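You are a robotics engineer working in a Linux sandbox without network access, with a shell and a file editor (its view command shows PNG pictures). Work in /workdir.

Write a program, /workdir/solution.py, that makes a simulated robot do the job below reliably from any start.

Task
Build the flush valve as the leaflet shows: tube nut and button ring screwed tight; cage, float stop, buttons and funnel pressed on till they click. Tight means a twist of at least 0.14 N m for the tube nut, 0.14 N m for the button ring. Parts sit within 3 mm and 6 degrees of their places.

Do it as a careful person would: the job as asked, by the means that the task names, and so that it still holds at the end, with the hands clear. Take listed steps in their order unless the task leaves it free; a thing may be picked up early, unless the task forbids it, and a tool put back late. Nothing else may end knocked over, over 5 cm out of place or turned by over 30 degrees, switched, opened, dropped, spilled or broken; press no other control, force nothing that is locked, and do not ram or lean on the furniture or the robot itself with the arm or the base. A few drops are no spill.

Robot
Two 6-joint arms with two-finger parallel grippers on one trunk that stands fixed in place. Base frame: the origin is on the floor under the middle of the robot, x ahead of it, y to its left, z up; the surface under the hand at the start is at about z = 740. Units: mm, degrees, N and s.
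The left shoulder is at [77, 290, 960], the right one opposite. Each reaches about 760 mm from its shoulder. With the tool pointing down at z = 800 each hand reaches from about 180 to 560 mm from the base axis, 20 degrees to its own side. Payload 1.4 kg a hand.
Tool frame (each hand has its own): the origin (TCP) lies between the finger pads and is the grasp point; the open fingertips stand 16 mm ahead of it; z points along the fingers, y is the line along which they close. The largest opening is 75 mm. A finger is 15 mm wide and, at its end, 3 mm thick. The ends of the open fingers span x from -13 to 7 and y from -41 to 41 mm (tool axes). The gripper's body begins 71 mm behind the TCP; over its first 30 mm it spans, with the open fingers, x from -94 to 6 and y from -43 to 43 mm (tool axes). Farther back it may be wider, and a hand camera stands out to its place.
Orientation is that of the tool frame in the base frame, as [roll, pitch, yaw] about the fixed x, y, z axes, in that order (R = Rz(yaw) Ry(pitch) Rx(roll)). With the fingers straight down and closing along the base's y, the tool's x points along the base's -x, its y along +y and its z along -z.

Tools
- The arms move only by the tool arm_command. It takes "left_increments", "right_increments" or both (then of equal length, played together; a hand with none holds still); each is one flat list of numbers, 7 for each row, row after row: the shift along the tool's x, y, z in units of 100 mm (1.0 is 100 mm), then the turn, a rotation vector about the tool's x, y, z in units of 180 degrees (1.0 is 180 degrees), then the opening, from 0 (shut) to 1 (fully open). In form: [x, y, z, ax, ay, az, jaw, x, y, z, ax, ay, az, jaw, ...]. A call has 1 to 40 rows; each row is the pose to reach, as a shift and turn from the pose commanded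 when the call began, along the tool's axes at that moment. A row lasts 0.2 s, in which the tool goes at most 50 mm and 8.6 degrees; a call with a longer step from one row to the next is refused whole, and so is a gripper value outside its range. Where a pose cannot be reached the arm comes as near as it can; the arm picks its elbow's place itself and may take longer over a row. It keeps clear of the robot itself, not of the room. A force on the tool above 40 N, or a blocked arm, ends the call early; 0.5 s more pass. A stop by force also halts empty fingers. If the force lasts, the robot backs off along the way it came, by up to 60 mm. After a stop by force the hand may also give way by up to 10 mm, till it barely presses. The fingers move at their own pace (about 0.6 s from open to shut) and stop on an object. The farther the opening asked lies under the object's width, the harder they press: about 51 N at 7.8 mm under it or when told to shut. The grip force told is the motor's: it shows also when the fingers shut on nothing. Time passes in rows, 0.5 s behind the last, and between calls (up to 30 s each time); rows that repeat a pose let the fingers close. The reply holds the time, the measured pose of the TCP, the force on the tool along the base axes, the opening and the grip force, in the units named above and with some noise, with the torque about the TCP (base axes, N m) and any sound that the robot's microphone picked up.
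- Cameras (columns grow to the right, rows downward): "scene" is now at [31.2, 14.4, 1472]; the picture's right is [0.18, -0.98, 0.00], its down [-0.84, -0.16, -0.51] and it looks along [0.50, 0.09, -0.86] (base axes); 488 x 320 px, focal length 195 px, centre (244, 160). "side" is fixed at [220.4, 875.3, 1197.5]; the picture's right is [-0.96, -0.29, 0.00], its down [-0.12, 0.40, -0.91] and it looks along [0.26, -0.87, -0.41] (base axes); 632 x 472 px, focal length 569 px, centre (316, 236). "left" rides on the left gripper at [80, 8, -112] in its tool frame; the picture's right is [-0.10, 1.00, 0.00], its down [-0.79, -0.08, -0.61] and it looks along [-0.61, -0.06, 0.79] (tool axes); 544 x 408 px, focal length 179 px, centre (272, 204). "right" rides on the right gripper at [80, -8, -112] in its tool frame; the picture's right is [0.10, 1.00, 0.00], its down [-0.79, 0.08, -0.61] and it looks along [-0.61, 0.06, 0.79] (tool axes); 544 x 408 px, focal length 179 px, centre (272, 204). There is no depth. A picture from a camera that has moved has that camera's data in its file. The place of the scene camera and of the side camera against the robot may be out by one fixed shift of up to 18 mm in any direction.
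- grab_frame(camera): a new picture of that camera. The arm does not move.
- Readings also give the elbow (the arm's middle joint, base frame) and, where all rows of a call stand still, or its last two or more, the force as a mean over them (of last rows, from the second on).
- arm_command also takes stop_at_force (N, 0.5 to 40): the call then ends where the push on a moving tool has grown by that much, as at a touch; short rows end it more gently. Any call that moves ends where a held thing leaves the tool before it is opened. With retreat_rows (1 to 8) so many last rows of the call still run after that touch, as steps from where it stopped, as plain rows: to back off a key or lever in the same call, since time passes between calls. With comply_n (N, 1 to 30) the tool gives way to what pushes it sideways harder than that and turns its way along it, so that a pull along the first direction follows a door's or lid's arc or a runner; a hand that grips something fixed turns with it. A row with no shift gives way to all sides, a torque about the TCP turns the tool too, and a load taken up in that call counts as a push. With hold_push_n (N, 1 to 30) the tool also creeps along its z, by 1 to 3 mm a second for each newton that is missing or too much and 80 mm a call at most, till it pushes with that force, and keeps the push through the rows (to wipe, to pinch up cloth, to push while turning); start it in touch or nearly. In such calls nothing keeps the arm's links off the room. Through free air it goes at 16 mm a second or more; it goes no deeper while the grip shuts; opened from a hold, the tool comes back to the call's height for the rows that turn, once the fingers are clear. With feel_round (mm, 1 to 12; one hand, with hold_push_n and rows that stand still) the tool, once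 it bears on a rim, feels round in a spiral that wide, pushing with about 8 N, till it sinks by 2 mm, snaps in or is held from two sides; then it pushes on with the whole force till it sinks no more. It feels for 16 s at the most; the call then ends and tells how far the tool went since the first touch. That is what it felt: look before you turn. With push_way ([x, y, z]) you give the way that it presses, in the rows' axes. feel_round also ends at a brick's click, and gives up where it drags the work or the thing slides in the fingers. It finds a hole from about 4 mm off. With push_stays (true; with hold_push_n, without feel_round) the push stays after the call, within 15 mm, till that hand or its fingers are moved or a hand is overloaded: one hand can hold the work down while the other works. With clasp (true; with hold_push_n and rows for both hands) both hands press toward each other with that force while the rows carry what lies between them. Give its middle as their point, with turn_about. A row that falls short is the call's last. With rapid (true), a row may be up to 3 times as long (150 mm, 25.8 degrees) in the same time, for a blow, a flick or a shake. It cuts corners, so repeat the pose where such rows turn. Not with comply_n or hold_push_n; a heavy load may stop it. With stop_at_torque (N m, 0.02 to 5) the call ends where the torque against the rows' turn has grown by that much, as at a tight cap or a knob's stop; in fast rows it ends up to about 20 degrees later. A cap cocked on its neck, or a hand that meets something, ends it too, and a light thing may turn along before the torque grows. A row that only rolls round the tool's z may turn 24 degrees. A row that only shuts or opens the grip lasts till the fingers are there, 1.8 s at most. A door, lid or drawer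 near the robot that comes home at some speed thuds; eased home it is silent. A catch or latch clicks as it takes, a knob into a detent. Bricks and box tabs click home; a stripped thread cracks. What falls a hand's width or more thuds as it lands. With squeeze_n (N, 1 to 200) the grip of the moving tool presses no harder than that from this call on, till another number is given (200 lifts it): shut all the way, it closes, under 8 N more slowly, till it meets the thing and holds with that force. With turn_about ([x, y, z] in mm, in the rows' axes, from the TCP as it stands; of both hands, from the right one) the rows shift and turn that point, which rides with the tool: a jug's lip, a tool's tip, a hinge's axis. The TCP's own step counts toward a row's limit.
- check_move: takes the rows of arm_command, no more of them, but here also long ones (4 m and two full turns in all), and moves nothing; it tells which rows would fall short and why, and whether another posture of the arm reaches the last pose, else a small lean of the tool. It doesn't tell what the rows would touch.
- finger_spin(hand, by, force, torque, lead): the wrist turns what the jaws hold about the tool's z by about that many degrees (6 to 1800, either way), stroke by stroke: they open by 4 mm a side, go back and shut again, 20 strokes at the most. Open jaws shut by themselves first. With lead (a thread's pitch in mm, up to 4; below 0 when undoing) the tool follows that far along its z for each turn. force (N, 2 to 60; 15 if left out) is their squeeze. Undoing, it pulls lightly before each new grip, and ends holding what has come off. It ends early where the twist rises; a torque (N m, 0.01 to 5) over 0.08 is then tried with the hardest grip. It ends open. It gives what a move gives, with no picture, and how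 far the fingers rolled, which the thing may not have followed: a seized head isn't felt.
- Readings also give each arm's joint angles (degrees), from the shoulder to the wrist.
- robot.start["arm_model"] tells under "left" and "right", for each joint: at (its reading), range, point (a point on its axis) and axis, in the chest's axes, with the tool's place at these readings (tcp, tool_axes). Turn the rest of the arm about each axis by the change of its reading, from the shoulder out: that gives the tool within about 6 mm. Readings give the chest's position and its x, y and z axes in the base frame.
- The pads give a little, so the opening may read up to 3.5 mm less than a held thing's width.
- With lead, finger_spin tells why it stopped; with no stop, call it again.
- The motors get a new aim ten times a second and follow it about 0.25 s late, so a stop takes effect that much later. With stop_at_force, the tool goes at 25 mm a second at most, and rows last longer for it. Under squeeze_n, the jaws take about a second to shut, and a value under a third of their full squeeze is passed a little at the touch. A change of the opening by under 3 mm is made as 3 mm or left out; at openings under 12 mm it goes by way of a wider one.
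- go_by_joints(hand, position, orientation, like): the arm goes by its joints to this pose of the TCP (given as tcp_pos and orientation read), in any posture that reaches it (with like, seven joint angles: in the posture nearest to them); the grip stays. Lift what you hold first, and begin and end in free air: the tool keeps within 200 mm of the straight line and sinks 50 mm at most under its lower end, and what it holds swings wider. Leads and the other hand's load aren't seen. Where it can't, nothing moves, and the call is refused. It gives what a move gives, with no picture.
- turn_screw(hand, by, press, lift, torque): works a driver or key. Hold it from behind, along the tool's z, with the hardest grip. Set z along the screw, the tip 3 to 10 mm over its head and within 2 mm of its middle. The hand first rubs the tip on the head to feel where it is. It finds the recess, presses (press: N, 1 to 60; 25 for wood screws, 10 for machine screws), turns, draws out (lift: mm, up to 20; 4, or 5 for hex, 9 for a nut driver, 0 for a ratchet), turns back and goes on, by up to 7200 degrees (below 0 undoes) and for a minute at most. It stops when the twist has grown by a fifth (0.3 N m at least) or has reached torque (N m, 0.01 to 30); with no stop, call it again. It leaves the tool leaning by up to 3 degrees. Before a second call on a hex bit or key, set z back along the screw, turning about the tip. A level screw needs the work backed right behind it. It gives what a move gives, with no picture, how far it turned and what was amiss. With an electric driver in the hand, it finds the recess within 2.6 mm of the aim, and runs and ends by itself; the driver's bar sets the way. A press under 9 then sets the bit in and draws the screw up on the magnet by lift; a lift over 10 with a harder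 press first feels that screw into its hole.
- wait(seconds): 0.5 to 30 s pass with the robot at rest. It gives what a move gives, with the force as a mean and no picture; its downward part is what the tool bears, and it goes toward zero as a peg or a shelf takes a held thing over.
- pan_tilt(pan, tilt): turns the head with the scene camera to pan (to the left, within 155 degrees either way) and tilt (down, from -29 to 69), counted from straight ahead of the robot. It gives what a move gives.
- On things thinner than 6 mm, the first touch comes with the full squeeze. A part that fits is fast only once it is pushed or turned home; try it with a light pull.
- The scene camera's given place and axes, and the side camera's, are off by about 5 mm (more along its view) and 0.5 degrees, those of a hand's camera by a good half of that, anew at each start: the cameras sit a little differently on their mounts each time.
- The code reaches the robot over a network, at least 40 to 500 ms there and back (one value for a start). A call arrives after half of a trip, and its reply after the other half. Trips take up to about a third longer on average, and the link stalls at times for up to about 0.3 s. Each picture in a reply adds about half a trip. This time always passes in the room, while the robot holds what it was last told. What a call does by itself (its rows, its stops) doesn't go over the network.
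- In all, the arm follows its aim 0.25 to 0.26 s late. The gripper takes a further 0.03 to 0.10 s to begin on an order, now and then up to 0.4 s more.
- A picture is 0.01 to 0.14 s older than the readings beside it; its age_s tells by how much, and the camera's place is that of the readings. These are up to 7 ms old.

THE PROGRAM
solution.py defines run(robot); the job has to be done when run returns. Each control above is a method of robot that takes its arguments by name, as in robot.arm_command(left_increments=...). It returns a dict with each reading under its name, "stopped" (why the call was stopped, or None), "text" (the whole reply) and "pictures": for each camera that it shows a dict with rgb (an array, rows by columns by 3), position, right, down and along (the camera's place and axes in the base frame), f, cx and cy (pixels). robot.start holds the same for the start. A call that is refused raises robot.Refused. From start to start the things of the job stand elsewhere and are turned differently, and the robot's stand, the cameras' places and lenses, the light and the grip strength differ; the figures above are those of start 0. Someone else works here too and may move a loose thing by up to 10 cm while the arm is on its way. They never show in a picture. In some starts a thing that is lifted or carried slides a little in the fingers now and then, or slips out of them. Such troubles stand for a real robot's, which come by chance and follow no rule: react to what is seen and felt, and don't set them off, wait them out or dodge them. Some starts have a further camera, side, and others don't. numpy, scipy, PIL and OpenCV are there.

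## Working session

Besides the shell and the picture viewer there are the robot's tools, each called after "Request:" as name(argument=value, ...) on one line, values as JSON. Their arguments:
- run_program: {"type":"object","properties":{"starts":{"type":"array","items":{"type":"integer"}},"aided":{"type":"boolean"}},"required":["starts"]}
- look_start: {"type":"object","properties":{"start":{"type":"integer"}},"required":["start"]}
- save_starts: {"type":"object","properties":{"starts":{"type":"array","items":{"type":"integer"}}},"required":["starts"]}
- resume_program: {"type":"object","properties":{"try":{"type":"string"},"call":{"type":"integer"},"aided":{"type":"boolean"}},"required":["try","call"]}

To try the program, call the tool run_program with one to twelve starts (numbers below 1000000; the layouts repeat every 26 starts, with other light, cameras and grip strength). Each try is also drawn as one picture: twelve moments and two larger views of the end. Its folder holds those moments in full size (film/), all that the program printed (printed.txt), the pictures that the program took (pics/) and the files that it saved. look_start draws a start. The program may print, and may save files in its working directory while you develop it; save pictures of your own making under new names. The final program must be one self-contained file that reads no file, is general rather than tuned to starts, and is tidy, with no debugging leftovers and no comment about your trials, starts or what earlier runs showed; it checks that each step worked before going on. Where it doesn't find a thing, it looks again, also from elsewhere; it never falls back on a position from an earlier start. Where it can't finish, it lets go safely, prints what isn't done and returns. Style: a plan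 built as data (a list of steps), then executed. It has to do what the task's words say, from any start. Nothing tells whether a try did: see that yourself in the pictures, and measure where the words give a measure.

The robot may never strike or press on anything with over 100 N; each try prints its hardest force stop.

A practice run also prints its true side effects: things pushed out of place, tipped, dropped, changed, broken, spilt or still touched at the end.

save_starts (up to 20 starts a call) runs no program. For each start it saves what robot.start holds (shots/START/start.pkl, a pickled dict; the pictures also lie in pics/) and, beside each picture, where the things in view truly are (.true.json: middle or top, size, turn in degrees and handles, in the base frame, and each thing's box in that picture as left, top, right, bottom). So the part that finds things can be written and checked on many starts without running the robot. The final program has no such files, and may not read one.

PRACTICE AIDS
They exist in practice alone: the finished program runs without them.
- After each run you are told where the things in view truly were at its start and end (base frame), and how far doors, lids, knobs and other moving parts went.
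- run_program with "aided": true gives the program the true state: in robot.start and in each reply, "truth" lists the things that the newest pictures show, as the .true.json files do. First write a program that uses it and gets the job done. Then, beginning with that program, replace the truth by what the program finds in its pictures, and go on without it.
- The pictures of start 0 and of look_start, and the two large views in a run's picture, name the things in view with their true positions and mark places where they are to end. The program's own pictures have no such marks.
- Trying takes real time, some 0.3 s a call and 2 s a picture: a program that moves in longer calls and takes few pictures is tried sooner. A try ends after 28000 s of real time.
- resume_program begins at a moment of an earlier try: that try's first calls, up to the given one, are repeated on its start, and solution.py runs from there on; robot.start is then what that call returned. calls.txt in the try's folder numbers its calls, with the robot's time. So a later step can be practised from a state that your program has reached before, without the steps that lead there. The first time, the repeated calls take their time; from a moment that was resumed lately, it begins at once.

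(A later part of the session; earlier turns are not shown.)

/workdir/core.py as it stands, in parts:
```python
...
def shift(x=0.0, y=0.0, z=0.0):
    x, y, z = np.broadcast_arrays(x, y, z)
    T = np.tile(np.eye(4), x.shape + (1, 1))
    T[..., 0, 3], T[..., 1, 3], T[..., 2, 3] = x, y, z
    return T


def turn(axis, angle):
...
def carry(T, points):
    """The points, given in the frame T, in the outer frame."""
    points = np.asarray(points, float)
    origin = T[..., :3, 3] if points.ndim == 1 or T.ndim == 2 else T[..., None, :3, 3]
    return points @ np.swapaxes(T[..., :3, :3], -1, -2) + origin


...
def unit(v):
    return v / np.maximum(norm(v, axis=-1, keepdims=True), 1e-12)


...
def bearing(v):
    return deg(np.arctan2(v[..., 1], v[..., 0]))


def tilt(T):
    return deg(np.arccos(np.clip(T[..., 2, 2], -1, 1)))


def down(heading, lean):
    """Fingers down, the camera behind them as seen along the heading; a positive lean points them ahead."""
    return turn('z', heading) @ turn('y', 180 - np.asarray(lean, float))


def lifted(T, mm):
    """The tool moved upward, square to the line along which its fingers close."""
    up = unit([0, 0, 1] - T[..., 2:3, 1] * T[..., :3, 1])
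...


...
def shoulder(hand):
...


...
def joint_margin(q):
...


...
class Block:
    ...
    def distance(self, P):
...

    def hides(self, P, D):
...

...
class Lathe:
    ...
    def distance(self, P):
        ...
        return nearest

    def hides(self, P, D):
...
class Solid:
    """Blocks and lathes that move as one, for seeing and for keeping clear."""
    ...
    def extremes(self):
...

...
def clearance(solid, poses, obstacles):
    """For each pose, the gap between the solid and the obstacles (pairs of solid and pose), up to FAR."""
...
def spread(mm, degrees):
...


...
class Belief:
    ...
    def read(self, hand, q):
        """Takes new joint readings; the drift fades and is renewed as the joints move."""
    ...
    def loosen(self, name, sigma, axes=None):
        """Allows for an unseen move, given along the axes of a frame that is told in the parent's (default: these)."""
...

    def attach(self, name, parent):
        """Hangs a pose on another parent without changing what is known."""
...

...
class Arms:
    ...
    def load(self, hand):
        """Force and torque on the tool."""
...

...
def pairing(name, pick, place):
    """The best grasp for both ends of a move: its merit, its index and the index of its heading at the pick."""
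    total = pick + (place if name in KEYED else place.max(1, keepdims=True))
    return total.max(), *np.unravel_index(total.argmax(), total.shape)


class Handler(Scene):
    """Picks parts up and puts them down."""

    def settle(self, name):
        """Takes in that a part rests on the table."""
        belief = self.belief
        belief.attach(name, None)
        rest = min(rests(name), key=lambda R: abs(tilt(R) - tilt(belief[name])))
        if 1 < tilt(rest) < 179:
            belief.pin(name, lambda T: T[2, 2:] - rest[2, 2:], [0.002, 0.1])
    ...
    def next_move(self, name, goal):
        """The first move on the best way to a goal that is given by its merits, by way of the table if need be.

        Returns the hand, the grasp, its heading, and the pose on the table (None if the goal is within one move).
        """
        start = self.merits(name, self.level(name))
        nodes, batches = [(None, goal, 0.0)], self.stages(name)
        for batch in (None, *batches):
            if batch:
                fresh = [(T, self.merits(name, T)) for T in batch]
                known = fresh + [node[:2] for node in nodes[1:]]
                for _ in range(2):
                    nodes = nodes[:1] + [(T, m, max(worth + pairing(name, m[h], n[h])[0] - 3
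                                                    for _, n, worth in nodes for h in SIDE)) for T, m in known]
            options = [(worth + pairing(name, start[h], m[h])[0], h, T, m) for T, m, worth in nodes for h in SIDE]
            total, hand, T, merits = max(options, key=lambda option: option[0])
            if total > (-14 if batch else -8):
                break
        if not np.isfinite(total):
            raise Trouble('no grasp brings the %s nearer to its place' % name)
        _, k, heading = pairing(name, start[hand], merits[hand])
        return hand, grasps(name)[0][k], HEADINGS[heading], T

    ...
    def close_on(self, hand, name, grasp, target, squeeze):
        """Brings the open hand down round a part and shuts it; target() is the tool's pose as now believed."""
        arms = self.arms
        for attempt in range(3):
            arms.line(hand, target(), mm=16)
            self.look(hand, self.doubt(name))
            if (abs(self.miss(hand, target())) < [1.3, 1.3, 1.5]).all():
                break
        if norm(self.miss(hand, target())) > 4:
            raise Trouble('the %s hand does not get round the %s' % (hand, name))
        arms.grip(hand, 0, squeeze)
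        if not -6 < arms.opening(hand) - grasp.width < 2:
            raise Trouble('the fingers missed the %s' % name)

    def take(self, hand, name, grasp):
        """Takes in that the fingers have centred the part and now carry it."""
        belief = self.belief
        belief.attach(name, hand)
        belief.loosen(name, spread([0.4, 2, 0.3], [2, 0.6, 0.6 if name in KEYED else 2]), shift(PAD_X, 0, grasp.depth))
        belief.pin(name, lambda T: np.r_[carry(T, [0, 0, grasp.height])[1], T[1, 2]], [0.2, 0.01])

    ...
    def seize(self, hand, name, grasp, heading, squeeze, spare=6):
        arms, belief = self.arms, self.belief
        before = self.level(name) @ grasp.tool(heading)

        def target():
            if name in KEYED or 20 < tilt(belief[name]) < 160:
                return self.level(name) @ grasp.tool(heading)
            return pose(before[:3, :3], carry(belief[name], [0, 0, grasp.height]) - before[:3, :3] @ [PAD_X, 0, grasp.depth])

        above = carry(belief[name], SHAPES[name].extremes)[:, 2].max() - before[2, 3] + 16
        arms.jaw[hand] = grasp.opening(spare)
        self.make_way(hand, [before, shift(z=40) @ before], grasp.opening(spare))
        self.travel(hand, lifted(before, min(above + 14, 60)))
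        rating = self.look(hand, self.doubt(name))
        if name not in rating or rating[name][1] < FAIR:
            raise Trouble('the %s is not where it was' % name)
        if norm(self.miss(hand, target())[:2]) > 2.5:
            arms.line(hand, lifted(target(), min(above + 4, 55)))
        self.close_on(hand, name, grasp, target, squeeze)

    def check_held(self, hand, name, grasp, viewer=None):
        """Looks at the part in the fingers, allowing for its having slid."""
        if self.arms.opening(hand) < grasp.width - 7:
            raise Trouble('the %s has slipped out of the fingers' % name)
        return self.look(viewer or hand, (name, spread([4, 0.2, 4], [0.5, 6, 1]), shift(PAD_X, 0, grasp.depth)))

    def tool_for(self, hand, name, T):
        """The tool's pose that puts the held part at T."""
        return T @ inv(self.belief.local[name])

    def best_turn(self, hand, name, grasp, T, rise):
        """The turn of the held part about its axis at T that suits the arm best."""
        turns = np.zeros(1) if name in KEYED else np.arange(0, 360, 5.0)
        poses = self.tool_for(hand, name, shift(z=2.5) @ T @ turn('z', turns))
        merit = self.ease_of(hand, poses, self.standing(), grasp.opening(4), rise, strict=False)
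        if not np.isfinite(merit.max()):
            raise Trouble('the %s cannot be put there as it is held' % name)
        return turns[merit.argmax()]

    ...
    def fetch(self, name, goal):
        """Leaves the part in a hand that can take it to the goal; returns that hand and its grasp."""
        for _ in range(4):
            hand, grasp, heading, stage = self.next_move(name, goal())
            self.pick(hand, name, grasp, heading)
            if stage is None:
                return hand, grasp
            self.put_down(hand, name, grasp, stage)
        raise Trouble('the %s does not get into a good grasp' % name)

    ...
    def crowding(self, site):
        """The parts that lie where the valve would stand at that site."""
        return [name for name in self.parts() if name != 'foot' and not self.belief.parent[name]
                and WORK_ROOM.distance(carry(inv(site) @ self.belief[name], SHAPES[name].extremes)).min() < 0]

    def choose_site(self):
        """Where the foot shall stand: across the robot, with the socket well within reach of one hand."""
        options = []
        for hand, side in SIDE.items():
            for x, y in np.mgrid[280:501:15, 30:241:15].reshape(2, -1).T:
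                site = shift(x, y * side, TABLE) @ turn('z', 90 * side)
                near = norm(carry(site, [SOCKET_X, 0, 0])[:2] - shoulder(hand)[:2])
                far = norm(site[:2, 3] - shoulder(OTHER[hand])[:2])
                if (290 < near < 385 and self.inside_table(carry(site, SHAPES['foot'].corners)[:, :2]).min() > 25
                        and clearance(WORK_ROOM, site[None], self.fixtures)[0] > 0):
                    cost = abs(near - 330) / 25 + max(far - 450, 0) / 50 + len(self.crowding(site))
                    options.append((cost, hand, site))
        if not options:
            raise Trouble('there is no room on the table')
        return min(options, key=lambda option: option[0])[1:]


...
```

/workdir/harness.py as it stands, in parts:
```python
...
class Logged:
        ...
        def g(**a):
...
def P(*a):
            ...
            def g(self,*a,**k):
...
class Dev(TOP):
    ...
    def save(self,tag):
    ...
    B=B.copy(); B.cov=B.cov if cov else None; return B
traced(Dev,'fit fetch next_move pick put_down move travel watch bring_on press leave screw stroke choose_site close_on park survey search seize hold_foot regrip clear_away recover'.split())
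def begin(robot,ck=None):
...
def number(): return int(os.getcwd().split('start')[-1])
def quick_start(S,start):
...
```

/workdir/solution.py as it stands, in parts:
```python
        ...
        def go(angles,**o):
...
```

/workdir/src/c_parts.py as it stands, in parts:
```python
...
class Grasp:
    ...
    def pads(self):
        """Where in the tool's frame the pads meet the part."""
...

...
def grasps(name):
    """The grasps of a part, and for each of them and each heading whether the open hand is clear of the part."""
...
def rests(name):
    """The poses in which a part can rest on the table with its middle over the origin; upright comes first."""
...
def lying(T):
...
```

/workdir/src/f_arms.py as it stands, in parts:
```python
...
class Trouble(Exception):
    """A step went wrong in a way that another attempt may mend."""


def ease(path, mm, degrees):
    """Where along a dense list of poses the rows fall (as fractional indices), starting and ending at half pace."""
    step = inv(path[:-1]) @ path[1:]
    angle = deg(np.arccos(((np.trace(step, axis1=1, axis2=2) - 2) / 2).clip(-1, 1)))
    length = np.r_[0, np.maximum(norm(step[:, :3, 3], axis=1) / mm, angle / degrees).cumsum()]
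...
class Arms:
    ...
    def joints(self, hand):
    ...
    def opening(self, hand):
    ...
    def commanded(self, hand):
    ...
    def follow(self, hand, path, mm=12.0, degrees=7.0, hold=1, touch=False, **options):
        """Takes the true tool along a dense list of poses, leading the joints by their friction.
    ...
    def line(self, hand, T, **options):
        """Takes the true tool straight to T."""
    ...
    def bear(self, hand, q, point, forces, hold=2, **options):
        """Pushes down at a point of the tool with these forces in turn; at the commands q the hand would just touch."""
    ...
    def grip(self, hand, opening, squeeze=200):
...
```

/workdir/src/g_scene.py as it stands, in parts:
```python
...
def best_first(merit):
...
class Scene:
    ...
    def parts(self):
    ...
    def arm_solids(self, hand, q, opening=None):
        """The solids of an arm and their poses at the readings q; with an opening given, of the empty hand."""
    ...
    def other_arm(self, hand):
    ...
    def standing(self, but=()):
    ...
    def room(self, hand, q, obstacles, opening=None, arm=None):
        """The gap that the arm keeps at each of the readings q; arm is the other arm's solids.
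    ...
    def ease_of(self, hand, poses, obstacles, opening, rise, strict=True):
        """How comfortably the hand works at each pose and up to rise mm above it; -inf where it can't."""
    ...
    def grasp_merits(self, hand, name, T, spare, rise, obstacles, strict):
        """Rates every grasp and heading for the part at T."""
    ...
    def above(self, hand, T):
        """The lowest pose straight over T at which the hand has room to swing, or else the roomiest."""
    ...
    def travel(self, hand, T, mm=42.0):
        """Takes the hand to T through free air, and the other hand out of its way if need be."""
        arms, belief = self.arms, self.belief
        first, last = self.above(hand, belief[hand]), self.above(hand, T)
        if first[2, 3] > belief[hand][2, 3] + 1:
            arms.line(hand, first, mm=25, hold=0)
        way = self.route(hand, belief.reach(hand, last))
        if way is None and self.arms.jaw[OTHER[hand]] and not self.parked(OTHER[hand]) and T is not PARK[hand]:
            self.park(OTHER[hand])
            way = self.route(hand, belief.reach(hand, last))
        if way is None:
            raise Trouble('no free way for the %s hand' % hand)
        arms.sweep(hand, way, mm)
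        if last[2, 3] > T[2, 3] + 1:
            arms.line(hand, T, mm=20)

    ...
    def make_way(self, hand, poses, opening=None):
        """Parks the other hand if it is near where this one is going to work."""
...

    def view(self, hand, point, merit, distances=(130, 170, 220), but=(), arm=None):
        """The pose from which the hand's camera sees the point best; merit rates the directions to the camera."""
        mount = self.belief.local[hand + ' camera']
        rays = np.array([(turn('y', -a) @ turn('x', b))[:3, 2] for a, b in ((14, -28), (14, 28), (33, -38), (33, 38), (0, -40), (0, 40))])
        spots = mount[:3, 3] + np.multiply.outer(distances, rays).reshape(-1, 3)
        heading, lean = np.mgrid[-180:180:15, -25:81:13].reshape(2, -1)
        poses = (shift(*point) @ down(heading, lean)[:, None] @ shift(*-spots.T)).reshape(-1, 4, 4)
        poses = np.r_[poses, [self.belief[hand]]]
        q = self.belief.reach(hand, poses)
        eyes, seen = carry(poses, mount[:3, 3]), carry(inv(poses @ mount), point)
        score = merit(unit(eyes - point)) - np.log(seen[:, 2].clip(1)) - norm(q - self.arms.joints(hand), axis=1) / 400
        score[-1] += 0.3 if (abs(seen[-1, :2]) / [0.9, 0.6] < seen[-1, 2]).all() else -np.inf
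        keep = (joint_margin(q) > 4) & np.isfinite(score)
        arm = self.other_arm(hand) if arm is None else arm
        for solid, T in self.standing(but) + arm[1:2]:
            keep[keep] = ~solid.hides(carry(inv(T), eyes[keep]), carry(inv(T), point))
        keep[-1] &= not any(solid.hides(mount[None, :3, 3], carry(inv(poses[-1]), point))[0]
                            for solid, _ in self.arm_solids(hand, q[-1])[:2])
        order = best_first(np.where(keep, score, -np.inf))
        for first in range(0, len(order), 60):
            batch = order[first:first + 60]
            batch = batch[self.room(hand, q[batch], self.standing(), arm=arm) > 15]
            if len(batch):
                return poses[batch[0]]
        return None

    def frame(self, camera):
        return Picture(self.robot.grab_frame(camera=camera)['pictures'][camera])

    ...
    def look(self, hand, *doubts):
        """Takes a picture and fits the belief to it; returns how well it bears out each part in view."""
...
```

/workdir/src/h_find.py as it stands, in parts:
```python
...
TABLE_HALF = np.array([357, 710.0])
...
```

```bash
cd /workdir && cat > src/i_skills.py <<'EOF'


# ---------------------------------------------------------------- handling parts

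WORK_ROOM = Solid(box((-100, 135), (-70, 70), (-10, 300)), box((-120, 180), (-115, 115), (33, 300)))
CARRYING_GRIP, HARDEST_GRIP = 35, 200


def pairing(name, pick, place):
    """The best grasp for both ends of a move: its merit, its index and the index of its heading at the pick."""
    total = pick + (place if name in KEYED else place.max(1, keepdims=True))
    return total.max(), *np.unravel_index(total.argmax(), total.shape)


class Handler(Finder):
    """Picks parts up and puts them down."""

    def __init__(self, robot):
        super().__init__(robot)
        self.held = {}          # hand: part and grasp
        self.whim = 0.0         # chance in the choice of grasps, so that a new attempt differs from the last

    def level(self, name):
        """A part's pose; a round part is turned about its axis till its x points ahead, or down if it lies."""
        T = self.belief[name]
        return T if name in KEYED else T @ turn('z', 180 + bearing(T[2, :2]) if lying(T) else bearing(T[0, :2]))

    def merits(self, name, T, spare=6, rise=40, strict=True):
        """For each hand, the merit of every grasp and heading on the part at T."""
        obstacles, count = self.standing([name]), len(grasps(name)[0])
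        return {hand: self.grasp_merits(hand, name, T, spare, rise, obstacles, strict)
                + self.whim * self.random.normal(size=(count, 1)) for hand in SIDE}

    # ------------------------------------------------------------ room on the table

    def free_spots(self, name, lasting):
        """Spots with room for a part, in turn within reach of both hands and of each; lasting ones spare the site."""
        spots = np.mgrid[200:620:15, -570:571:15].reshape(2, -1).T.astype(float)
        points = np.c_[spots, np.full(len(spots), TABLE + 8)]
        gaps = [solid.distance(carry(inv(T), points)) - 12 * (carry(T, solid.extremes)[:, 2].max() > TABLE + 40)
                for solid, T in self.standing([name]) + [(WORK_ROOM, self.site)] * lasting]
        gap = np.min(gaps + [self.inside_table(spots) + 15], axis=0)
        gap -= norm(SHAPES[name].extremes[:, :2], axis=1).max()
        merit = np.where(gap > 12, gap.clip(0, 45), -np.inf) - norm(spots - self.belief[name][:2, 3], axis=1) / 30
        reach = np.array([norm(spots - shoulder(hand)[:2], axis=1) for hand in SIDE])
        left, right = (abs(reach - 360) - 50).clip(0)
        both, chosen = (reach.max(0) - 450).clip(0) / 2 + (280 - reach.min(0)).clip(0), []
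        for cost in (both, left, right, both, left, right):
            for k in best_first(merit - cost)[:1]:
                chosen.append(spots[k])
                merit[norm(spots - spots[k], axis=1) < 70] = -np.inf
        return chosen

    def stages(self, name, lasting=False):
        """Free poses for a part on the table, in batches: standing, then lying or turned."""
        spots, (upright, *others) = self.free_spots(name, lasting), rests(name)
        turned = [upright] if name in KEYED else [R for R in others if lying(R)]
        yield [shift(*spot) @ R for spot in spots for R in [upright] + [R for R in others if not lying(R)] * lasting]
        yield [shift(*spot) @ turn('z', yaw) @ R for spot in spots[:3] for R in turned for yaw in range(0, 360, 45)]

    def crowding(self, site):
        """The parts that lie where the valve would stand at that site."""
        return [name for name in self.parts() if name != 'foot' and not self.belief.parent[name]
                and WORK_ROOM.distance(carry(inv(site) @ self.belief[name], SHAPES[name].extremes)).min() < 0]

    def choose_site(self):
        """Where the foot shall stand: across the robot, with the socket well within reach of one hand."""
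        options = []
        for hand, side in SIDE.items():
            for x, y in np.mgrid[280:501:15, 30:241:15].reshape(2, -1).T:
                site = shift(x, y * side, TABLE) @ turn('z', 90 * side)
                near = norm(carry(site, [SOCKET_X, 0, 0])[:2] - shoulder(hand)[:2])
                far = norm(site[:2, 3] - shoulder(OTHER[hand])[:2])
                if (290 < near < 385 and self.inside_table(carry(site, SHAPES['foot'].corners)[:, :2]).min() > 25
                        and clearance(WORK_ROOM, site[None], self.fixtures)[0] > 0):
                    options.append((abs(near - 330) / 25 + max(far - 450, 0) / 50 + len(self.crowding(site)), site))
        if not options:
            raise Trouble('there is no room on the table')
        return min(options, key=lambda option: option[0])[1]

    # ------------------------------------------------------------ taking

    def miss(self, hand, T):
        return (self.belief[hand] - T)[:3, 3]

    def grasp_pose(self, name, grasp, heading):
        """Where the tool has to be to grasp the part as it is now believed to rest."""
        T = self.level(name)
        if name not in KEYED and tilt(T) < 20:
            T = shift(*carry(T, [0, 0, grasp.height])) @ shift(z=-grasp.height)
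        return T @ grasp.tool(heading)

    def close_on(self, hand, name, grasp, heading, squeeze):
        """Brings the open hand down round a part and shuts it."""
        arms = self.arms
        for _ in range(4):
            arms.line(hand, self.grasp_pose(name, grasp, heading), mm=16)
            self.look(hand, self.doubt(name))
            miss = self.miss(hand, self.grasp_pose(name, grasp, heading))
            if (abs(miss) < [1.3, 1.3, 1.5]).all():
                break
        if norm(miss) > 4:
            raise Trouble('the %s hand does not get round the %s' % (hand, name))
        self.held[hand] = name, grasp
        arms.grip(hand, 0, squeeze)
        if not -6 < arms.opening(hand) - grasp.width < 2:
            raise Trouble('the fingers missed the %s' % name)

    def seize(self, hand, name, grasp, heading, squeeze, spare=6):
        """Goes to a part, makes sure that it is still there, and shuts the hand on it."""
        arms, target = self.arms, self.grasp_pose(name, grasp, heading)
        over = carry(self.belief[name], SHAPES[name].extremes)[:, 2].max() - target[2, 3] + 16
        arms.jaw[hand] = grasp.opening(spare)
        self.make_way(hand, [target, shift(z=40) @ target], grasp.opening(spare))
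        self.travel(hand, lifted(target, min(over + 14, 60)))
        if not any(self.sees(hand, name) for _ in range(2)):
            raise Trouble('the %s is not where it was' % name)
        target = self.grasp_pose(name, grasp, heading)
        if norm(self.miss(hand, target)[:2]) > 2.5:
            arms.line(hand, lifted(target, min(over + 4, 55)))
        self.close_on(hand, name, grasp, heading, squeeze)

    def take(self, hand, name, grasp):
        """Takes in that the fingers have centred the part and now carry it."""
        belief = self.belief
        belief.attach(name, hand)
        belief.loosen(name, spread([0.4, 2, 0.3], [2, 0.6, 0.6 if name in KEYED else 2]), grasp.pads)
        belief.pin(name, lambda T: np.r_[carry(T, [0, 0, grasp.height])[1], T[1, 2]], [0.2, 0.01])

    def pick(self, hand, name, grasp, heading):
        self.seize(hand, name, grasp, heading, SQUEEZE.get(name, CARRYING_GRIP))
        self.take(hand, name, grasp)
        self.arms.line(hand, shift(z=30) @ self.belief[hand], mm=20)
        self.check_held(hand)

    def check_held(self, hand, viewers=(), doubts=()):
        """Looks at the part in the fingers, allowing for its having slid."""
        name, grasp = self.held[hand]
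        if self.arms.opening(hand) < grasp.width - 7:
            raise Trouble('the %s has slipped out of the fingers' % name)
        for viewer in (hand, *viewers):
            self.look(viewer, (name, spread([4, 0.2, 4], [0.5, 6, 1]), grasp.pads), *doubts)

    # ------------------------------------------------------------ putting down

    def tool_for(self, name, T):
        """The tool's pose that puts the held part at T."""
        return T @ inv(self.belief.local[name])

    def best_turn(self, hand, T, rise):
        """The merit and the turn about its axis with which the held part is best put at T."""
        name, grasp = self.held[hand]
        turns = turn('z', np.zeros(1) if name in KEYED else np.arange(0, 360, 5.0))
        poses = self.tool_for(name, shift(z=2.5) @ T @ turns)
        merit = self.ease_of(hand, poses, self.standing(), grasp.opening(4), rise, strict=False)
        return merit.max(), turns[merit.argmax()]

    def spin_for(self, hand, T, rise):
        merit, spin = self.best_turn(hand, T, rise)
        if not np.isfinite(merit):
            raise Trouble('the %s cannot be put there as it is held' % self.held[hand][0])
        return spin

    def carry_to(self, hand, T):
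        name, grasp = self.held[hand]
        self.make_way(hand, [self.tool_for(name, T)])
        self.travel(hand, self.tool_for(name, T))
        self.belief.loosen(name, spread([0.5, 0.1, 0.5], [0.1, 1, 0.1]), grasp.pads)

    def let_go(self, hand, rise=35):
        arms = self.arms
        arms.line(hand, self.belief[hand], hold=2)
        arms.grip(hand, self.held.pop(hand)[1].opening(4))
        arms.line(hand, lifted(self.belief[hand], rise), mm=20)

    def put_down(self, hand, T):
        arms, belief, name = self.arms, self.belief, self.held[hand][0]
        T = T @ self.spin_for(hand, T, 40)
        self.carry_to(hand, shift(z=25) @ T)
        self.check_held(hand)
        arms.line(hand, self.tool_for(name, shift(z=6) @ T), mm=16)
        arms.line(hand, self.tool_for(name, shift(z=-2.5) @ T), mm=4, touch=True)
        belief.attach(name, None)
        belief.loosen(name, spread([1, 1, 2], 2))
        self.settle(name)
        self.let_go(hand)
        if not self.sees(hand, name):
            raise Trouble('the %s does not rest as it was put down' % name)

    def put_aside(self, hand):
        """Puts the held part down wherever that is easiest."""
        for batch in self.stages(self.held[hand][0]):
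            rated = [(self.best_turn(hand, T, 40)[0], T) for T in batch]
            merit, T = max(rated, key=lambda option: option[0], default=(-np.inf, None))
            if np.isfinite(merit):
                return self.put_down(hand, T)
        raise Trouble('there is no place to put the %s down' % self.held[hand][0])

    # ------------------------------------------------------------ whole moves

    def next_move(self, name, goals):
        """The first move on the best way to one of the goals, by way of the table if need be.

        A goal is a pose (None for the part's seat) with its merits.  Returns the hand, the grasp, its heading, the pose
        to take the part to, and whether that is a goal.
        """
        start, staged = self.merits(name, self.level(name)), []
        nodes = ends = [(T, merits, 0.0) for T, merits in goals]
        for batch in ([], *self.stages(name)):
            staged += [(T, self.merits(name, T)) for T in batch]
            for _ in range(2):
                nodes = ends + [(T, m, max(worth + pairing(name, m[h], n[h])[0] - 3 for _, n, worth in nodes for h in SIDE))
                                for T, m in staged]
            total, hand, T, merits, worth = max(((worth + pairing(name, start[h], m[h])[0], h, T, m, worth)
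                                                 for T, m, worth in nodes for h in SIDE), key=lambda option: option[0])
            if total > (-16 if batch else -8):
                break
        if not np.isfinite(total):
            raise Trouble('no grasp brings the %s nearer to its place' % name)
        _, k, heading = pairing(name, start[hand], merits[hand])
        return hand, grasps(name)[0][k], HEADINGS[heading], T, worth == 0

    def fetch(self, name, goals):
        """Leaves the part in a hand that can take it to one of the goals(); returns that hand and goal."""
        for _ in range(4):
            hand, grasp, heading, T, last = self.next_move(name, goals())
            self.pick(hand, name, grasp, heading)
            if last:
                return hand, T
            self.put_down(hand, T)
        raise Trouble('the %s does not get into a good grasp' % name)

    def move(self, name, poses):
        """Takes a part to one of these poses on the table."""
        self.put_down(*self.fetch(name, lambda: [(T, self.merits(name, T)) for T in poses]))

    def clear_away(self, name):
        """Takes a part off the site, if it can be done, in the way that it rests or upright."""
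        rest = tilt(self.belief[name])
        self.move(name, [T for batch in self.stages(name, lasting=True) for T in batch
                         if tilt(T) < 1 or abs(tilt(T) - rest) < 10][:14])
EOF
cat > src/j_build.py <<'EOF'


# ---------------------------------------------------------------- building

@dataclass(frozen=True)
class Fit:
    """A part, the part on which it sits, and its seat (x, z) there.

    stops are the heights over the seat at which it meets something, each with the play that it has there.
    """
    part: str
    base: str
    seat: tuple
    stops: tuple
    finish: str = 'rest'

    @property
    def clear(self):
        """The height over the seat at which the part is free of everything."""
        return self.stops[0][0] + 10 * (self.part == 'nut')


SHOVED = 'foot', spread([4, 4, 0.1], [0.3, 0.3, 5])
PUSHES = 8, 15, 20, 24, 28, 31, 34
SCREW_PUSH, SCREW_STEP = 18, 3


class Builder(Handler):
    """Puts parts together."""

    def __init__(self, robot):
        super().__init__(robot)
        self.fast = set()       # the parts that have clicked or are tight

    def seat(self, fit, height=0.0):
        T = self.belief[fit.base] @ shift(fit.seat[0], 0, fit.seat[1] + height)
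        if fit.part == 'cover':
            T = T @ turn('z', bearing(carry(inv(T) @ self.belief['tube'], [0, 0, 130])))
        return T

    def offset(self, fit):
        """The part's pose seen from its seat."""
        return inv(self.seat(fit)) @ self.belief[fit.part]

    def height(self, fit):
        return self.offset(fit)[2, 3]

    def stray(self, fit):
        """How far the part's mouth, or the cover's eye, is aside from where it has to pass."""
        points = np.array([[0, 0, 0]] + [[SOCKET_X, 0, 8]] * (fit.part == 'cover'))
        return norm((carry(self.offset(fit), points) - points)[:, :2], axis=1).max()

    def goal(self, fit):
        """The merits of the grasps for putting the part on; one that has to click is held nearly from above."""
        unfit = [[-np.inf if not g.mounts else -(g.lean / 25) ** 4 * (fit.finish == 'click')] for g in grasps(fit.part)[0]]
        return {hand: merit + unfit for hand, merit in self.merits(fit.part, self.seat(fit), 4, fit.clear + 15).items()}

    def watch(self, hand, fit, poses):
        """Puts the other hand's camera where it sees the joint from the side, across this hand's own view.

        Returns the hands that watch.
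        """
        viewer, belief = OTHER[hand], self.belief
        point = self.seat(fit, fit.stops[-1][0] + 4)[:3, 3]
        own = unit((carry(poses[-1], belief.local[hand + ' camera'][:3, 3]) - point)[:2])
        arm = [solid for T in poses for solid in self.arm_solids(hand, belief.reach(hand, T))]
        below = ['foot'] + [name for name in self.parts() if norm(belief[name][:2, 3] - point[:2]) < 15]

        def merit(towards):
            across = abs(unit(towards[:, :2]) @ [own[1], -own[0]])
            return 1.5 * across.clip(0, 0.8) - 1.5 * (abs(towards[:, 2] - 0.3) - 0.12).clip(0)

        if self.go_and_see(viewer, point, merit, but=below, arm=arm):
            return [viewer]
        self.make_way(hand, poses)
        return []

    def jostle(self, fit, grasp):
        """Allows for what a touch between the parts may have done."""
        self.belief.loosen('foot', spread([0.7, 0.7, 0.02], [0.05, 0.05, 0.7]))
        self.belief.loosen(fit.part, spread([0.3, 0.05, 0.3], [0.3, 1, 0.2]), grasp.pads)
        if fit.part == 'nut':
            self.belief.loosen('tube', spread(0.05, [0.4, 0.4, 0]))

    def bring_on(self, hand, fit):
        """Lowers the held part past each of its stops; returns the hands that watch."""
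        arms, grasp, top = self.arms, self.held[hand][1], fit.clear + 15
        spin = self.spin_for(hand, self.seat(fit), top)

        def tool(height):
            return self.tool_for(fit.part, self.seat(fit, height) @ spin)

        self.carry_to(hand, self.seat(fit, top) @ spin)
        viewers = self.watch(hand, fit, [tool(0), tool(top)])
        self.check_held(hand, viewers, [SHOVED])
        for height, play in fit.stops:
            for _ in range(6):
                for _ in range(3):
                    arms.line(hand, tool(height + 3.5), mm=8)
                    self.check_held(hand, viewers, [SHOVED])
                    if self.stray(fit) < 0.6 * play:
                        break
                arms.line(hand, tool(height - 7.5), mm=2.5, hold=2, touch=True)
                self.jostle(fit, grasp)
                self.check_held(hand, viewers, [SHOVED])
                threaded = fit.finish == 'screw' and height == fit.stops[-1][0]
                if self.height(fit) < height + (2 if threaded else -3):
                    break
            else:
                raise Trouble('the %s does not go on' % fit.part)
        return viewers

    def lower(self, hand, fit):
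        """Slides the held part down to its seat."""
        grasp, spin = self.held[hand][1], turn('z', bearing(self.offset(fit)[:2, 0]))
        for _ in range(3):
            before = self.height(fit)
            through = self.arms.line(hand, self.tool_for(fit.part, self.seat(fit, -2) @ spin), mm=5, touch=True,
                                     stop_at_force=7, may_stop=True)
            if through or before - self.height(fit) < 2:
                break
        self.jostle(fit, grasp)

    def press(self, hand, fit):
        """Presses the held part home, harder and harder till it clicks."""
        arms = self.arms
        q, point, force = arms.commanded(hand), self.belief.local[fit.part][:3, 3], 0
        arms.grip(hand, 0, HARDEST_GRIP)
        for push in PUSHES:
            if 'snap' in arms.heard or not arms.bear(hand, q, point, np.linspace(force, push, 3)[1:], may_stop=True):
                break
            force = push
        if force:
            arms.bear(hand, arms.joints(hand), point, np.linspace(force, 0, 5)[1:] * arms.loaded[hand], hold=1)
        if 'snap' in arms.heard:
            self.fast.add(fit.part)
        self.jostle(fit, self.held[hand][1])

    def leave(self, hand, fit, viewers=()):
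        """Lets go of a part that is on its base, and looks how it sits."""
        belief = self.belief
        spin = turn('z', bearing((inv(belief[fit.base]) @ belief[fit.part])[:2, 0]))
        height = max(self.height(fit), 0)
        belief.put(fit.part, fit.base, shift(fit.seat[0], 0, fit.seat[1] + height) @ spin, spread([0.4, 0.4, 2], 1))
        self.let_go(hand, rise=25)
        for viewer in (hand, *viewers):
            self.look(viewer, SHOVED, (fit.part, spread([0.1, 0.1, 3 + height], 0.1)))

    def regrip(self, fit):
        """Takes a part that is on its base from above; returns the hand."""
        merits = self.merits(fit.part, self.level(fit.part), 4, 25, strict=False)
        steep = np.array([[-(g.lean / 15) ** 2] for g in grasps(fit.part)[0]])
        hand = max(SIDE, key=lambda h: (merits[h] + steep).max())
        merit, k, heading = pairing(fit.part, merits[hand], steep)
        if not np.isfinite(merit):
            raise Trouble('the %s cannot be gripped in its place' % fit.part)
        grasp = grasps(fit.part)[0][k]
        self.seize(hand, fit.part, grasp, HEADINGS[heading], SQUEEZE.get(fit.part, CARRYING_GRIP), 4)
        self.take(hand, fit.part, grasp)
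        return hand

    def stroke(self, fit):
        """The hand, the grasp and the headings, clockwise, of the longest turn on the part where it is."""
        T, every, options = shift(*self.belief[fit.part][:3, 3]), grasps(fit.part)[0], []
        for hand, merit in self.merits(fit.part, T, 6, 12).items():
            for k in np.flatnonzero(np.isfinite(merit).sum(1) > 1):
                q = self.belief.reach(hand, T @ every[k].tool(HEADINGS))
                for first in range(len(HEADINGS)):
                    worth, i = 0, first
                    while merit[k, i] > -6 and abs(q[i] - q[min(i + 1, first)]).max() < 40 and first - i < 11:
                        worth, i = worth + 1 / (1 - 0.4 * min(merit[k, i], 0)), i - 1
                    if first - i > 2:
                        options.append((worth, hand, every[k], HEADINGS[first] - np.arange(0, 15 * (first - i - 1) + 1, SCREW_STEP)))
        if not options:
            raise Trouble('there is no room to turn the %s' % fit.part)
        return max(options, key=lambda option: option[0])[1:]

    def twist(self, hand, fit, headings):
        """Turns the gripped part through the headings, pushing so that the foot keeps still; tells if it got tight."""
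        arms, grasp = self.arms, self.held[hand][1]
        point = grasp.pads[:3, 3]
        q = self.belief.reach(hand, self.grasp_pose(fit.part, grasp, headings))
        q += np.where(np.gradient(q, axis=0) < 0, *arms.lag[hand])
        arms.bear(hand, q[0], point, np.linspace(0, SCREW_PUSH, 5)[1:], hold=0)
        arms.bear(hand, q[:3], point, SCREW_PUSH)
        for k in range(3, len(q), 3):
            arms.bear(hand, q[k:k + 3], point, SCREW_PUSH)
        arms.bear(hand, q[-1], point, np.linspace(SCREW_PUSH, 0, 5)[1:])
        return False

    def screw(self, fit):
        """Turns the part stroke by stroke till it is tight."""
        arms, belief, planned, turned = self.arms, self.belief, None, 0
        while turned < 1700:
            if planned is None or (abs(log(inv(planned) @ belief['foot'])) > spread(8, 10)).any():
                planned, (hand, grasp, headings) = belief['foot'], self.stroke(fit)
                self.make_way(hand, self.grasp_pose(fit.part, grasp, headings[::5]), grasp.opening(6))
                self.seize(hand, fit.part, grasp, headings[0], HARDEST_GRIP)
            else:
                arms.jaw[hand] = grasp.opening(6)
                arms.follow(hand, lifted(self.grasp_pose(fit.part, grasp, headings[::-1]), 12), mm=20)
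                self.look(hand, SHOVED)
                self.close_on(hand, fit.part, grasp, headings[0], HARDEST_GRIP)
            tight = self.twist(hand, fit, headings)
            self.let_go(hand, 12)
            belief.loosen('foot', spread([2, 2, 0.02], [0.05, 0.05, 4]))
            belief.loosen(fit.part, spread([0.1, 0.1, 0.6], 0.3))
            self.look(hand, (SHOVED[0], 2 * SHOVED[1]))
            if tight:
                return self.fast.add(fit.part)
            turned += headings[0] - headings[-1]

    def mount(self, fit):
        """Puts a part on and makes it fast, going on from where an earlier attempt has left it."""
        belief, viewers = self.belief, []
        self.arms.heard = ''
        if belief.parent[fit.part] != fit.base:
            hand, _ = self.fetch(fit.part, lambda: [(None, self.goal(fit))])
            viewers = self.bring_on(hand, fit)
        else:
            hand = fit.finish != 'screw' and self.regrip(fit)
        if hand:
            if fit.finish == 'click':
                self.press(hand, fit)
            elif fit.finish == 'rest':
                self.lower(hand, fit)
            self.leave(hand, fit, viewers)
        if fit.finish == 'screw':
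            self.screw(fit)


PLAN = [
    Fit('tube', 'foot', (SOCKET_X, 16), ((18, 1.1),)),
    Fit('nut', 'tube', (0, 8), ((116, 1.2), (7, 1)), 'screw'),
    Fit('seal', 'foot', (0, 16), ((56, 1.4),)),
    Fit('piston', 'foot', (0, 30), ((42, 1.4),)),
    Fit('ring float', 'piston', (0, 4), ((64, 2),)),
    Fit('cage', 'foot', (0, 16), ((82, 4), (8, 1.5)), 'click'),
    Fit('side float', 'foot', (ROD_X, 50), ((50, 1.4),)),
    Fit('float stop', 'foot', (ROD_X, 90), ((10, 1.6),), 'click'),
    Fit('cover', 'cage', (0, 92), ((34, 1.4), (8, 2))),
    Fit('button ring', 'cover', (0, 14), ((8, 0.8),), 'screw'),
    Fit('small button', 'cover', (GREEN_X, 22), ((9, 1.5),), 'click'),
    Fit('large button', 'cover', (BLUE_X, 22), ((9, 1.5),), 'click'),
    Fit('funnel', 'tube', (0, 124), ((10, 1),), 'click'),
]
EOF
cat >> src/h_find.py <<'EOF'


class Finder(Scene):
    """Finds the parts, and notices when one is no longer where it was."""

    def inside_table(self, points):
        """How far inside the table's edges each point (x, y) is."""
        return (TABLE_HALF - abs((points - self.table[:2, 3]) @ self.table[:2, :2])).min(-1)

    def settle(self, name):
        """Takes in that a part rests on the table."""
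        belief = self.belief
        rest = min(rests(name), key=lambda R: abs(tilt(R) - tilt(belief[name])))
        if lying(rest):
            belief.pin(name, lambda T: T[2, 2:] - rest[2, 2:], [0.002, 0.1])
        else:
            belief.pin(name, lambda T: T[2, [0, 1, 3]] - rest[2, [0, 1, 3]], [0.001, 0.001, 0.1])

    def doubt(self, name):
        """How a part, with what it sits on, may have slid on the table."""
        while self.belief.parent[name]:
            name = self.belief.parent[name]
        return name, spread([4, 4, 0.1], [0.1, 0.1, 6])

    def sees(self, hand, name):
        """Whether a new picture bears out that the part is about where it is believed to be."""
        rating = self.look(hand, self.doubt(name))
        return name in rating and rating[name][1] > FAIR
EOF
python3 - <<'EOF'
import re
p='/workdir/src/g_scene.py'; s=open(p).read()
a=s.index("    def view(self"); b=s.index("    def frame(self")
s=s[:a]+'''    def views(self, hand, point, merit, distances=(130, 170, 220), but=(), arm=None):
        """The poses from which the hand's camera sees the point, best first; merit rates the directions to the camera."""
        mount = self.belief.local[hand + ' camera']
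        rays = np.array([(turn('y', -a) @ turn('x', b))[:3, 2]
                         for a, b in ((14, -28), (14, 28), (33, -38), (33, 38), (0, -40), (0, 40))])
        spots = mount[:3, 3] + np.multiply.outer(distances, rays).reshape(-1, 3)
        heading, lean = np.mgrid[-180:180:15, -25:81:13].reshape(2, -1)
        poses = (shift(*point) @ down(heading, lean)[:, None] @ shift(*-spots.T)).reshape(-1, 4, 4)
        poses = np.r_[poses, [self.belief[hand]]]
        q = self.belief.reach(hand, poses)
        eyes, seen = carry(poses, mount[:3, 3]), carry(inv(poses @ mount), point)
        score = merit(unit(eyes - point)) - np.log(seen[:, 2].clip(1)) - norm(q - self.arms.joints(hand), axis=1) / 400
        score[-1] += 0.3 if (abs(seen[-1, :2]) / [0.9, 0.6] < seen[-1, 2]).all() else -np.inf
        keep = (joint_margin(q) > 6) & np.isfinite(score) & (abs(q[:, 0]) < 100)
        arm = self.other_arm(hand) if arm is None else arm
        for solid, T in self.standing(but) + arm[1:2]:
            keep[keep] = ~solid.hides(carry(inv(T), eyes[keep]), carry(inv(T), point))
        keep[-1] &= not any(solid.hides(mount[None, :3, 3], carry(inv(poses[-1]), point))[0]
                            for solid, _ in self.arm_solids(hand, q[-1])[:2])
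        order = best_first(np.where(keep, score, -np.inf))
        for first in range(0, len(order), 60):
            batch = order[first:first + 60]
            yield from poses[batch[self.room(hand, q[batch], self.standing(), arm=arm) > 15]][::4]

    def go_and_see(self, hand, point, merit, **options):
        """Takes the hand to the best view of the point that it can get to; tells whether there was one."""
        for T in islice(self.views(hand, point, merit, **options), 3):
            try:
                if norm(log(inv(T) @ self.belief[hand])) > 1e-3:
                    self.travel(hand, T)
                return True
            except NoWay:
                continue
        return False

'''+s[b:]
s=s.replace("raise Trouble('no free way for the %s hand' % hand)","raise NoWay('no free way for the %s hand' % hand)")
open(p,'w').write(s)
p='/workdir/src/f_arms.py'; s=open(p).read()
s=s.replace('''may mend."""

''','''may mend."""


class NoWay(Trouble):
    """No free path leads to where a hand should go."""

''',1)
open(p,'w').write(s)
p='/workdir/harness.py'; s=open(p).read()
s=s.replace("'fit fetch","'mount twist lower go_and_see put_aside fetch")
open(p,'w').write(s)
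EOF
cat > exp_all.py <<'EOF'
import sys; sys.path.insert(0,'/workdir')
from harness import *
N=13
def run(robot):
    S=begin(robot); B=S.belief
    try:
        quick_start(S,number())
        S.site=S.choose_site()
        for n in S.crowding(S.site): S.clear_away(n)
        S.move('foot',[S.site]); S.save('foot')
        for fit in PLAN[:N]:
            S.focus=fit; S.mount(fit); S.save(fit.part)
    except Exception: S.save('fail'); P(traceback.format_exc()); print(traceback.format_exc()[-200:])
EOF
cp exp_all.py solution.py
sed -i 's/^Dev.press=.*/Dev.press=lambda *a: True\ndef scr(self,fit): P("STROKE",*[short(v) if k<2 else (v[0],v[-1]) for k,v in enumerate(self.stroke(fit))]); self.belief.local[fit.part][2,3]=fit.seat[1]\nif len(sys.argv)<3: Dev.screw=scr/' tfake.py
cat > fk.sh <<'EOF'
#!/bin/bash
# fake runs over layouts
python3 -c "import dv"
printf '%s\n' "$@" | xargs -P2 -I{} sh -c 'python3 tfake.py {} >/dev/null 2>&1'
for s in "$@"; do echo "== $s $(grep -E '< choose_site' /tmp/fk/x_start$s/log.txt | cut -c22-38) $(grep -E '< next_move|> mount|> move|Error|Trouble:|NoWay:|< watch \(\)|STROKE' /tmp/fk/x_start$s/log.txt | sed -E 's/^ *[0-9.]+ //; s/> (mount|move) ([a-z]+ ?[a-z]*).*/|\2/; s/< next_move \((.)[a-z]+,G\(h[0-9.]+ l([-0-9]+)\),[-0-9.]+,(.).*/\1\2\3/; s/N$//; s/np.float64//g; s/< watch.*/NW/' | tr '\n' ' ')"; done
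EOF
time ./fk.sh 24 11
```

```text
== 24 T(325,-45,740;yaw |seal  l0T |button ring r0T |foot  l5T |tube r25 |nut r-30 STROKE right G(h9.5 l-25) ((30.0), (-90.0)) |seal r-15 |piston l0 |ring float l35 |cage l-50T r10 |side float l-15 |float stop l10 |cover r10 |button ring r5 STROKE right G(h9.5 l5) ((150.0), (0.0)) |small button r90T l-40 |large button l10 |funnel r5 
== 11 T(325,45,740;yaw  |ring float l0T |large button r0T |foot  l0T |tube r15 |nut r10T l-30 STROKE left G(h9.5 l-25) ((90.0), (-30.0)) |seal l-15 |piston l5 |ring float l10 |cage l-45T l10 |side float r-10 |float stop l5 |cover r15 |button ring r10 STROKE left G(h9.5 l5) ((0.0), (-150.0)) |small button r90T l-40 |large button l10 |funnel r20 
real	1m11.221s
user	2m8.567s
sys	0m0.602s
```

```bash
cd /workdir && python3 - <<'EOF'
p='/workdir/src/j_build.py'; s=open(p).read()
s=s.replace("""            arms.bear(hand, q[k:k + 3], point, SCREW_PUSH)
""","""            arms.bear(hand, q[k:k + 3], point, SCREW_PUSH)
            if arms.load(hand)[5] > 0.6:
                arms.bear(hand, q[k], point, np.linspace(SCREW_PUSH, 0, 5)[1:])
                return True
""")
s=s.replace("while turned < 1700","while turned < 1450")
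open(p,'w').write(s)
EOF
python3 -c "import dv"
```

```text
(no output)
```

Request:
run_program(starts=[24,11,25,7], aided=true)

```text
start 24: the program ran to its end; ended at 830 s after 512 calls; force stops 0; side effects: valve nut is still touched; picture: runs/019_start24/film.png
truly, at the start (base frame, mm): valve foot middle [460.0, 34.0, 790.0], turned 83.0 degrees; valve seal middle [354.0, -2.0, 747.0], turned 45.0 degrees; valve piston middle [257.0, 457.0, 774.0], turned -146.0 degrees; ring float middle [532.0, 188.0, 755.0], turned -92.0 degrees; overflow tube middle [544.0, -76.0, 807.0], turned -115.0 degrees; side float middle [472.0, 286.0, 754.0], turned 115.0 degrees; valve cover middle [494.0, -355.0, 755.0], turned -48.0 degrees; tube nut middle [345.0, 128.0, 747.0], turned -126.0 degrees; valve cage middle [377.0, 256.0, 768.0], turned -134.0 degrees; float stop middle [459.0, 378.0, 748.0], turned 166.0 degrees; button ring middle [333.0, -154.0, 747.0], turned 53.0 degrees; large flush button middle [443.0, 168.0, 749.0], turned -139.0 degrees; small flush button middle [362.0, -235.0, 747.0], turned 129.0 degrees; overflow funnel middle [431.0, -215.0, 753.0], turned -64.0 degrees; leaflet middle [760.0, 157.0, 873.0], turned -94.0 degrees
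truly, at the end (base frame, mm): valve foot middle [337.0, -75.0, 790.0], turned -144.0 degrees; valve seal middle [277.0, 137.0, 747.0], turned 64.0 degrees; valve piston middle [257.0, 457.0, 774.0], turned -146.0 degrees; ring float middle [532.0, 188.0, 755.0], turned -92.0 degrees; overflow tube middle [292.0, -108.0, 823.0], turned 131.0 degrees; side float middle [472.0, 286.0, 754.0], turned 115.0 degrees; valve cover middle [494.0, -355.0, 755.0], turned -48.0 degrees; tube nut middle [292.0, -107.0, 772.0], turned 156.0 degrees; valve cage middle [377.0, 256.0, 768.0], turned -134.0 degrees; float stop middle [459.0, 378.0, 748.0], turned 166.0 degrees; button ring middle [367.0, -361.0, 747.0], turned 0.0 degrees; large flush button middle [443.0, 168.0, 749.0], turned -139.0 degrees; small flush button middle [362.0, -235.0, 747.0], turned 129.0 degrees; overflow funnel middle [431.0, -215.0, 753.0], turned -64.0 degrees
     ~^^^^^^^^^^^^^
  File "/workdir/core.py", line 1569, in close_on
    raise Trouble('the %s hand does not get round the %s' % (hand, name))
core.Trouble: the right hand does not get round the nut

start 11: the program ran to its end; ended at 661 s after 529 calls; force stops 0; side effects: none; picture: runs/019_start11/film.png
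truly, at the start (base frame, mm): valve foot middle [483.0, 98.0, 790.0], turned -61.0 degrees; valve seal middle [441.0, 230.0, 747.0], turned -165.0 degrees; valve piston middle [335.0, 334.0, 774.0], turned -110.0 degrees; ring float middle [362.0, 147.0, 755.0], turned -112.0 degrees; overflow tube middle [416.0, -125.0, 807.0], turned -56.0 degrees; side float middle [472.0, -75.0, 754.0], turned 96.0 degrees; valve cover middle [380.0, -240.0, 755.0], turned 3.0 degrees; tube nut middle [532.0, -139.0, 747.0], turned 163.0 degrees; valve cage middle [464.0, 340.0, 768.0], turned -30.0 degrees; float stop middle [382.0, 412.0, 748.0], turned 102.0 degrees; button ring middle [286.0, -320.0, 747.0], turned 6.0 degrees; large flush button middle [322.0, 26.0, 749.0], turned 77.0 degrees; small flush button middle [542.0, -337.0, 747.0], turned -118.0 degrees; overflow funnel middle [603.0, -291.0, 753.0], turned 114.0 degrees
truly, at the end (base frame, mm): valve foot middle [296.0, 193.0, 790.0], turned -93.0 degrees; valve seal middle [441.0, 230.0, 747.0], turned -165.0 degrees; valve piston middle [335.0, 334.0, 774.0], turned -110.0 degrees; ring float middle [351.0, 479.0, 755.0], turned 0.0 degrees; overflow tube middle [293.0, 138.0, 823.0], turned 87.0 degrees; side float middle [472.0, -75.0, 754.0], turned 96.0 degrees; valve cover middle [380.0, -240.0, 755.0], turned 3.0 degrees; tube nut middle [293.0, 138.0, 772.0], turned -37.0 degrees; valve cage middle [464.0, 340.0, 768.0], turned -30.0 degrees; float stop middle [382.0, 412.0, 748.0], turned 102.0 degrees; button ring middle [286.0, -320.0, 747.0], turned 6.0 degrees; large flush button middle [290.0, -137.0, 749.0], turned 15.0 degrees; small flush button middle [542.0, -337.0, 747.0], turned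 -118.0 degrees; overflow funnel middle [603.0, -291.0, 753.0], turned 114.0 degrees; leaflet middle [717.0, 145.0, 873.0], turned -97.0 degrees
way, mm)
    ~~~~~~~~~~^^^^^^^^^^^^^^^
  File "/workdir/core.py", line 1042, in sweep
    raise Trouble('the %s hand falls short on its way' % hand)
core.Trouble: the left hand falls short on its way

start 25: the program ran to its end; ended at 153 s after 87 calls; force stops 0; side effects: none; picture: runs/019_start25/film.png
truly, at the start (base frame, mm): valve foot middle [599.0, -11.0, 790.0], turned 89.0 degrees; valve seal middle [434.0, 299.0, 747.0], turned -153.0 degrees; valve piston middle [389.0, 517.0, 774.0], turned -38.0 degrees; ring float middle [329.0, 19.0, 755.0], turned -179.0 degrees; overflow tube middle [568.0, -173.0, 807.0], turned -72.0 degrees; side float middle [545.0, 192.0, 754.0], turned -127.0 degrees; valve cover middle [436.0, 16.0, 755.0], turned 61.0 degrees; tube nut middle [333.0, 169.0, 747.0], turned 129.0 degrees; valve cage middle [559.0, 405.0, 768.0], turned -171.0 degrees; float stop middle [402.0, 149.0, 748.0], turned -5.0 degrees; button ring middle [303.0, -115.0, 747.0], turned 37.0 degrees; large flush button middle [580.0, -283.0, 749.0], turned -111.0 degrees; small flush button middle [452.0, -111.0, 747.0], turned -177.0 degrees; overflow funnel middle [351.0, -208.0, 753.0], turned -77.0 degrees
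truly, at the end (base frame, mm): valve foot middle [618.0, 10.0, 790.0], turned 95.0 degrees; valve seal middle [434.0, 299.0, 747.0], turned -153.0 degrees; valve piston middle [389.0, 517.0, 774.0], turned -38.0 degrees; ring float middle [290.0, 134.0, 755.0], turned 70.0 degrees; overflow tube middle [568.0, -173.0, 807.0], turned -72.0 degrees; side float middle [545.0, 192.0, 754.0], turned -127.0 degrees; valve cover middle [364.0, -357.0, 755.0], turned 0.0 degrees; tube nut middle [333.0, 169.0, 747.0], turned 129.0 degrees; valve cage middle [559.0, 405.0, 768.0], turned -171.0 degrees; float stop middle [402.0, 149.0, 748.0], turned -5.0 degrees; button ring middle [320.0, -494.0, 747.0], turned 0.0 degrees; large flush button middle [580.0, -283.0, 749.0], turned -111.0 degrees; small flush button middle [452.0, -111.0, 747.0], turned -177.0 degrees; overflow funnel middle [351.0, -208.0, 753.0], turned -77.0 degrees; leaflet middle [819.0, 85.0, 873.0], turned -87.0 degrees
    ~^^^^^^^^^^^^^
  File "/workdir/core.py", line 1569, in close_on
    raise Trouble('the %s hand does not get round the %s' % (hand, name))
core.Trouble: the right hand does not get round the foot

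start 7: the program ran to its end; ended at 95 s after 66 calls; force stops 0; side effects: none; picture: runs/019_start7/film.png
truly, at the start (base frame, mm): valve foot middle [547.0, 212.0, 790.0], turned -87.0 degrees; valve seal middle [368.0, 428.0, 747.0], turned 46.0 degrees; valve piston middle [472.0, -50.0, 774.0], turned 109.0 degrees; ring float middle [266.0, 348.0, 755.0], turned -66.0 degrees; overflow tube middle [564.0, -81.0, 807.0], turned -106.0 degrees; side float middle [386.0, -30.0, 754.0], turned -110.0 degrees; valve cover middle [403.0, -309.0, 755.0], turned 43.0 degrees; tube nut middle [318.0, 103.0, 747.0], turned 63.0 degrees; valve cage middle [422.0, 246.0, 768.0], turned 56.0 degrees; float stop middle [470.0, 107.0, 748.0], turned -67.0 degrees; button ring middle [285.0, -293.0, 747.0], turned 39.0 degrees; large flush button middle [364.0, 30.0, 749.0], turned 32.0 degrees; small flush button middle [299.0, -80.0, 747.0], turned 171.0 degrees; overflow funnel middle [391.0, -128.0, 753.0], turned -86.0 degrees
truly, at the end (base frame, mm): valve foot middle [280.0, 35.0, 790.0], turned 91.0 degrees; valve seal middle [368.0, 428.0, 747.0], turned 46.0 degrees; valve piston middle [472.0, -50.0, 774.0], turned 109.0 degrees; ring float middle [266.0, 348.0, 755.0], turned -66.0 degrees; overflow tube middle [564.0, -81.0, 807.0], turned -106.0 degrees; side float middle [386.0, -30.0, 754.0], turned -110.0 degrees; valve cover middle [403.0, -309.0, 755.0], turned 43.0 degrees; tube nut middle [303.0, 498.0, 747.0], turned -95.0 degrees; valve cage middle [422.0, 246.0, 768.0], turned 56.0 degrees; float stop middle [470.0, 107.0, 748.0], turned -67.0 degrees; button ring middle [285.0, -293.0, 747.0], turned 39.0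 degrees; large flush button middle [364.0, 30.0, 749.0], turned 32.0 degrees; small flush button middle [299.0, -80.0, 747.0], turned 171.0 degrees; overflow funnel middle [391.0, -128.0, 753.0], turned -86.0 degrees; leaflet middle [716.0, 126.0, 873.0], turned -88.0 degrees
    ~^^^^^^^^^^^^^
  File "/workdir/core.py", line 1569, in close_on
    raise Trouble('the %s hand does not get round the %s' % (hand, name))
core.Trouble: the right hand does not get round the tube
```

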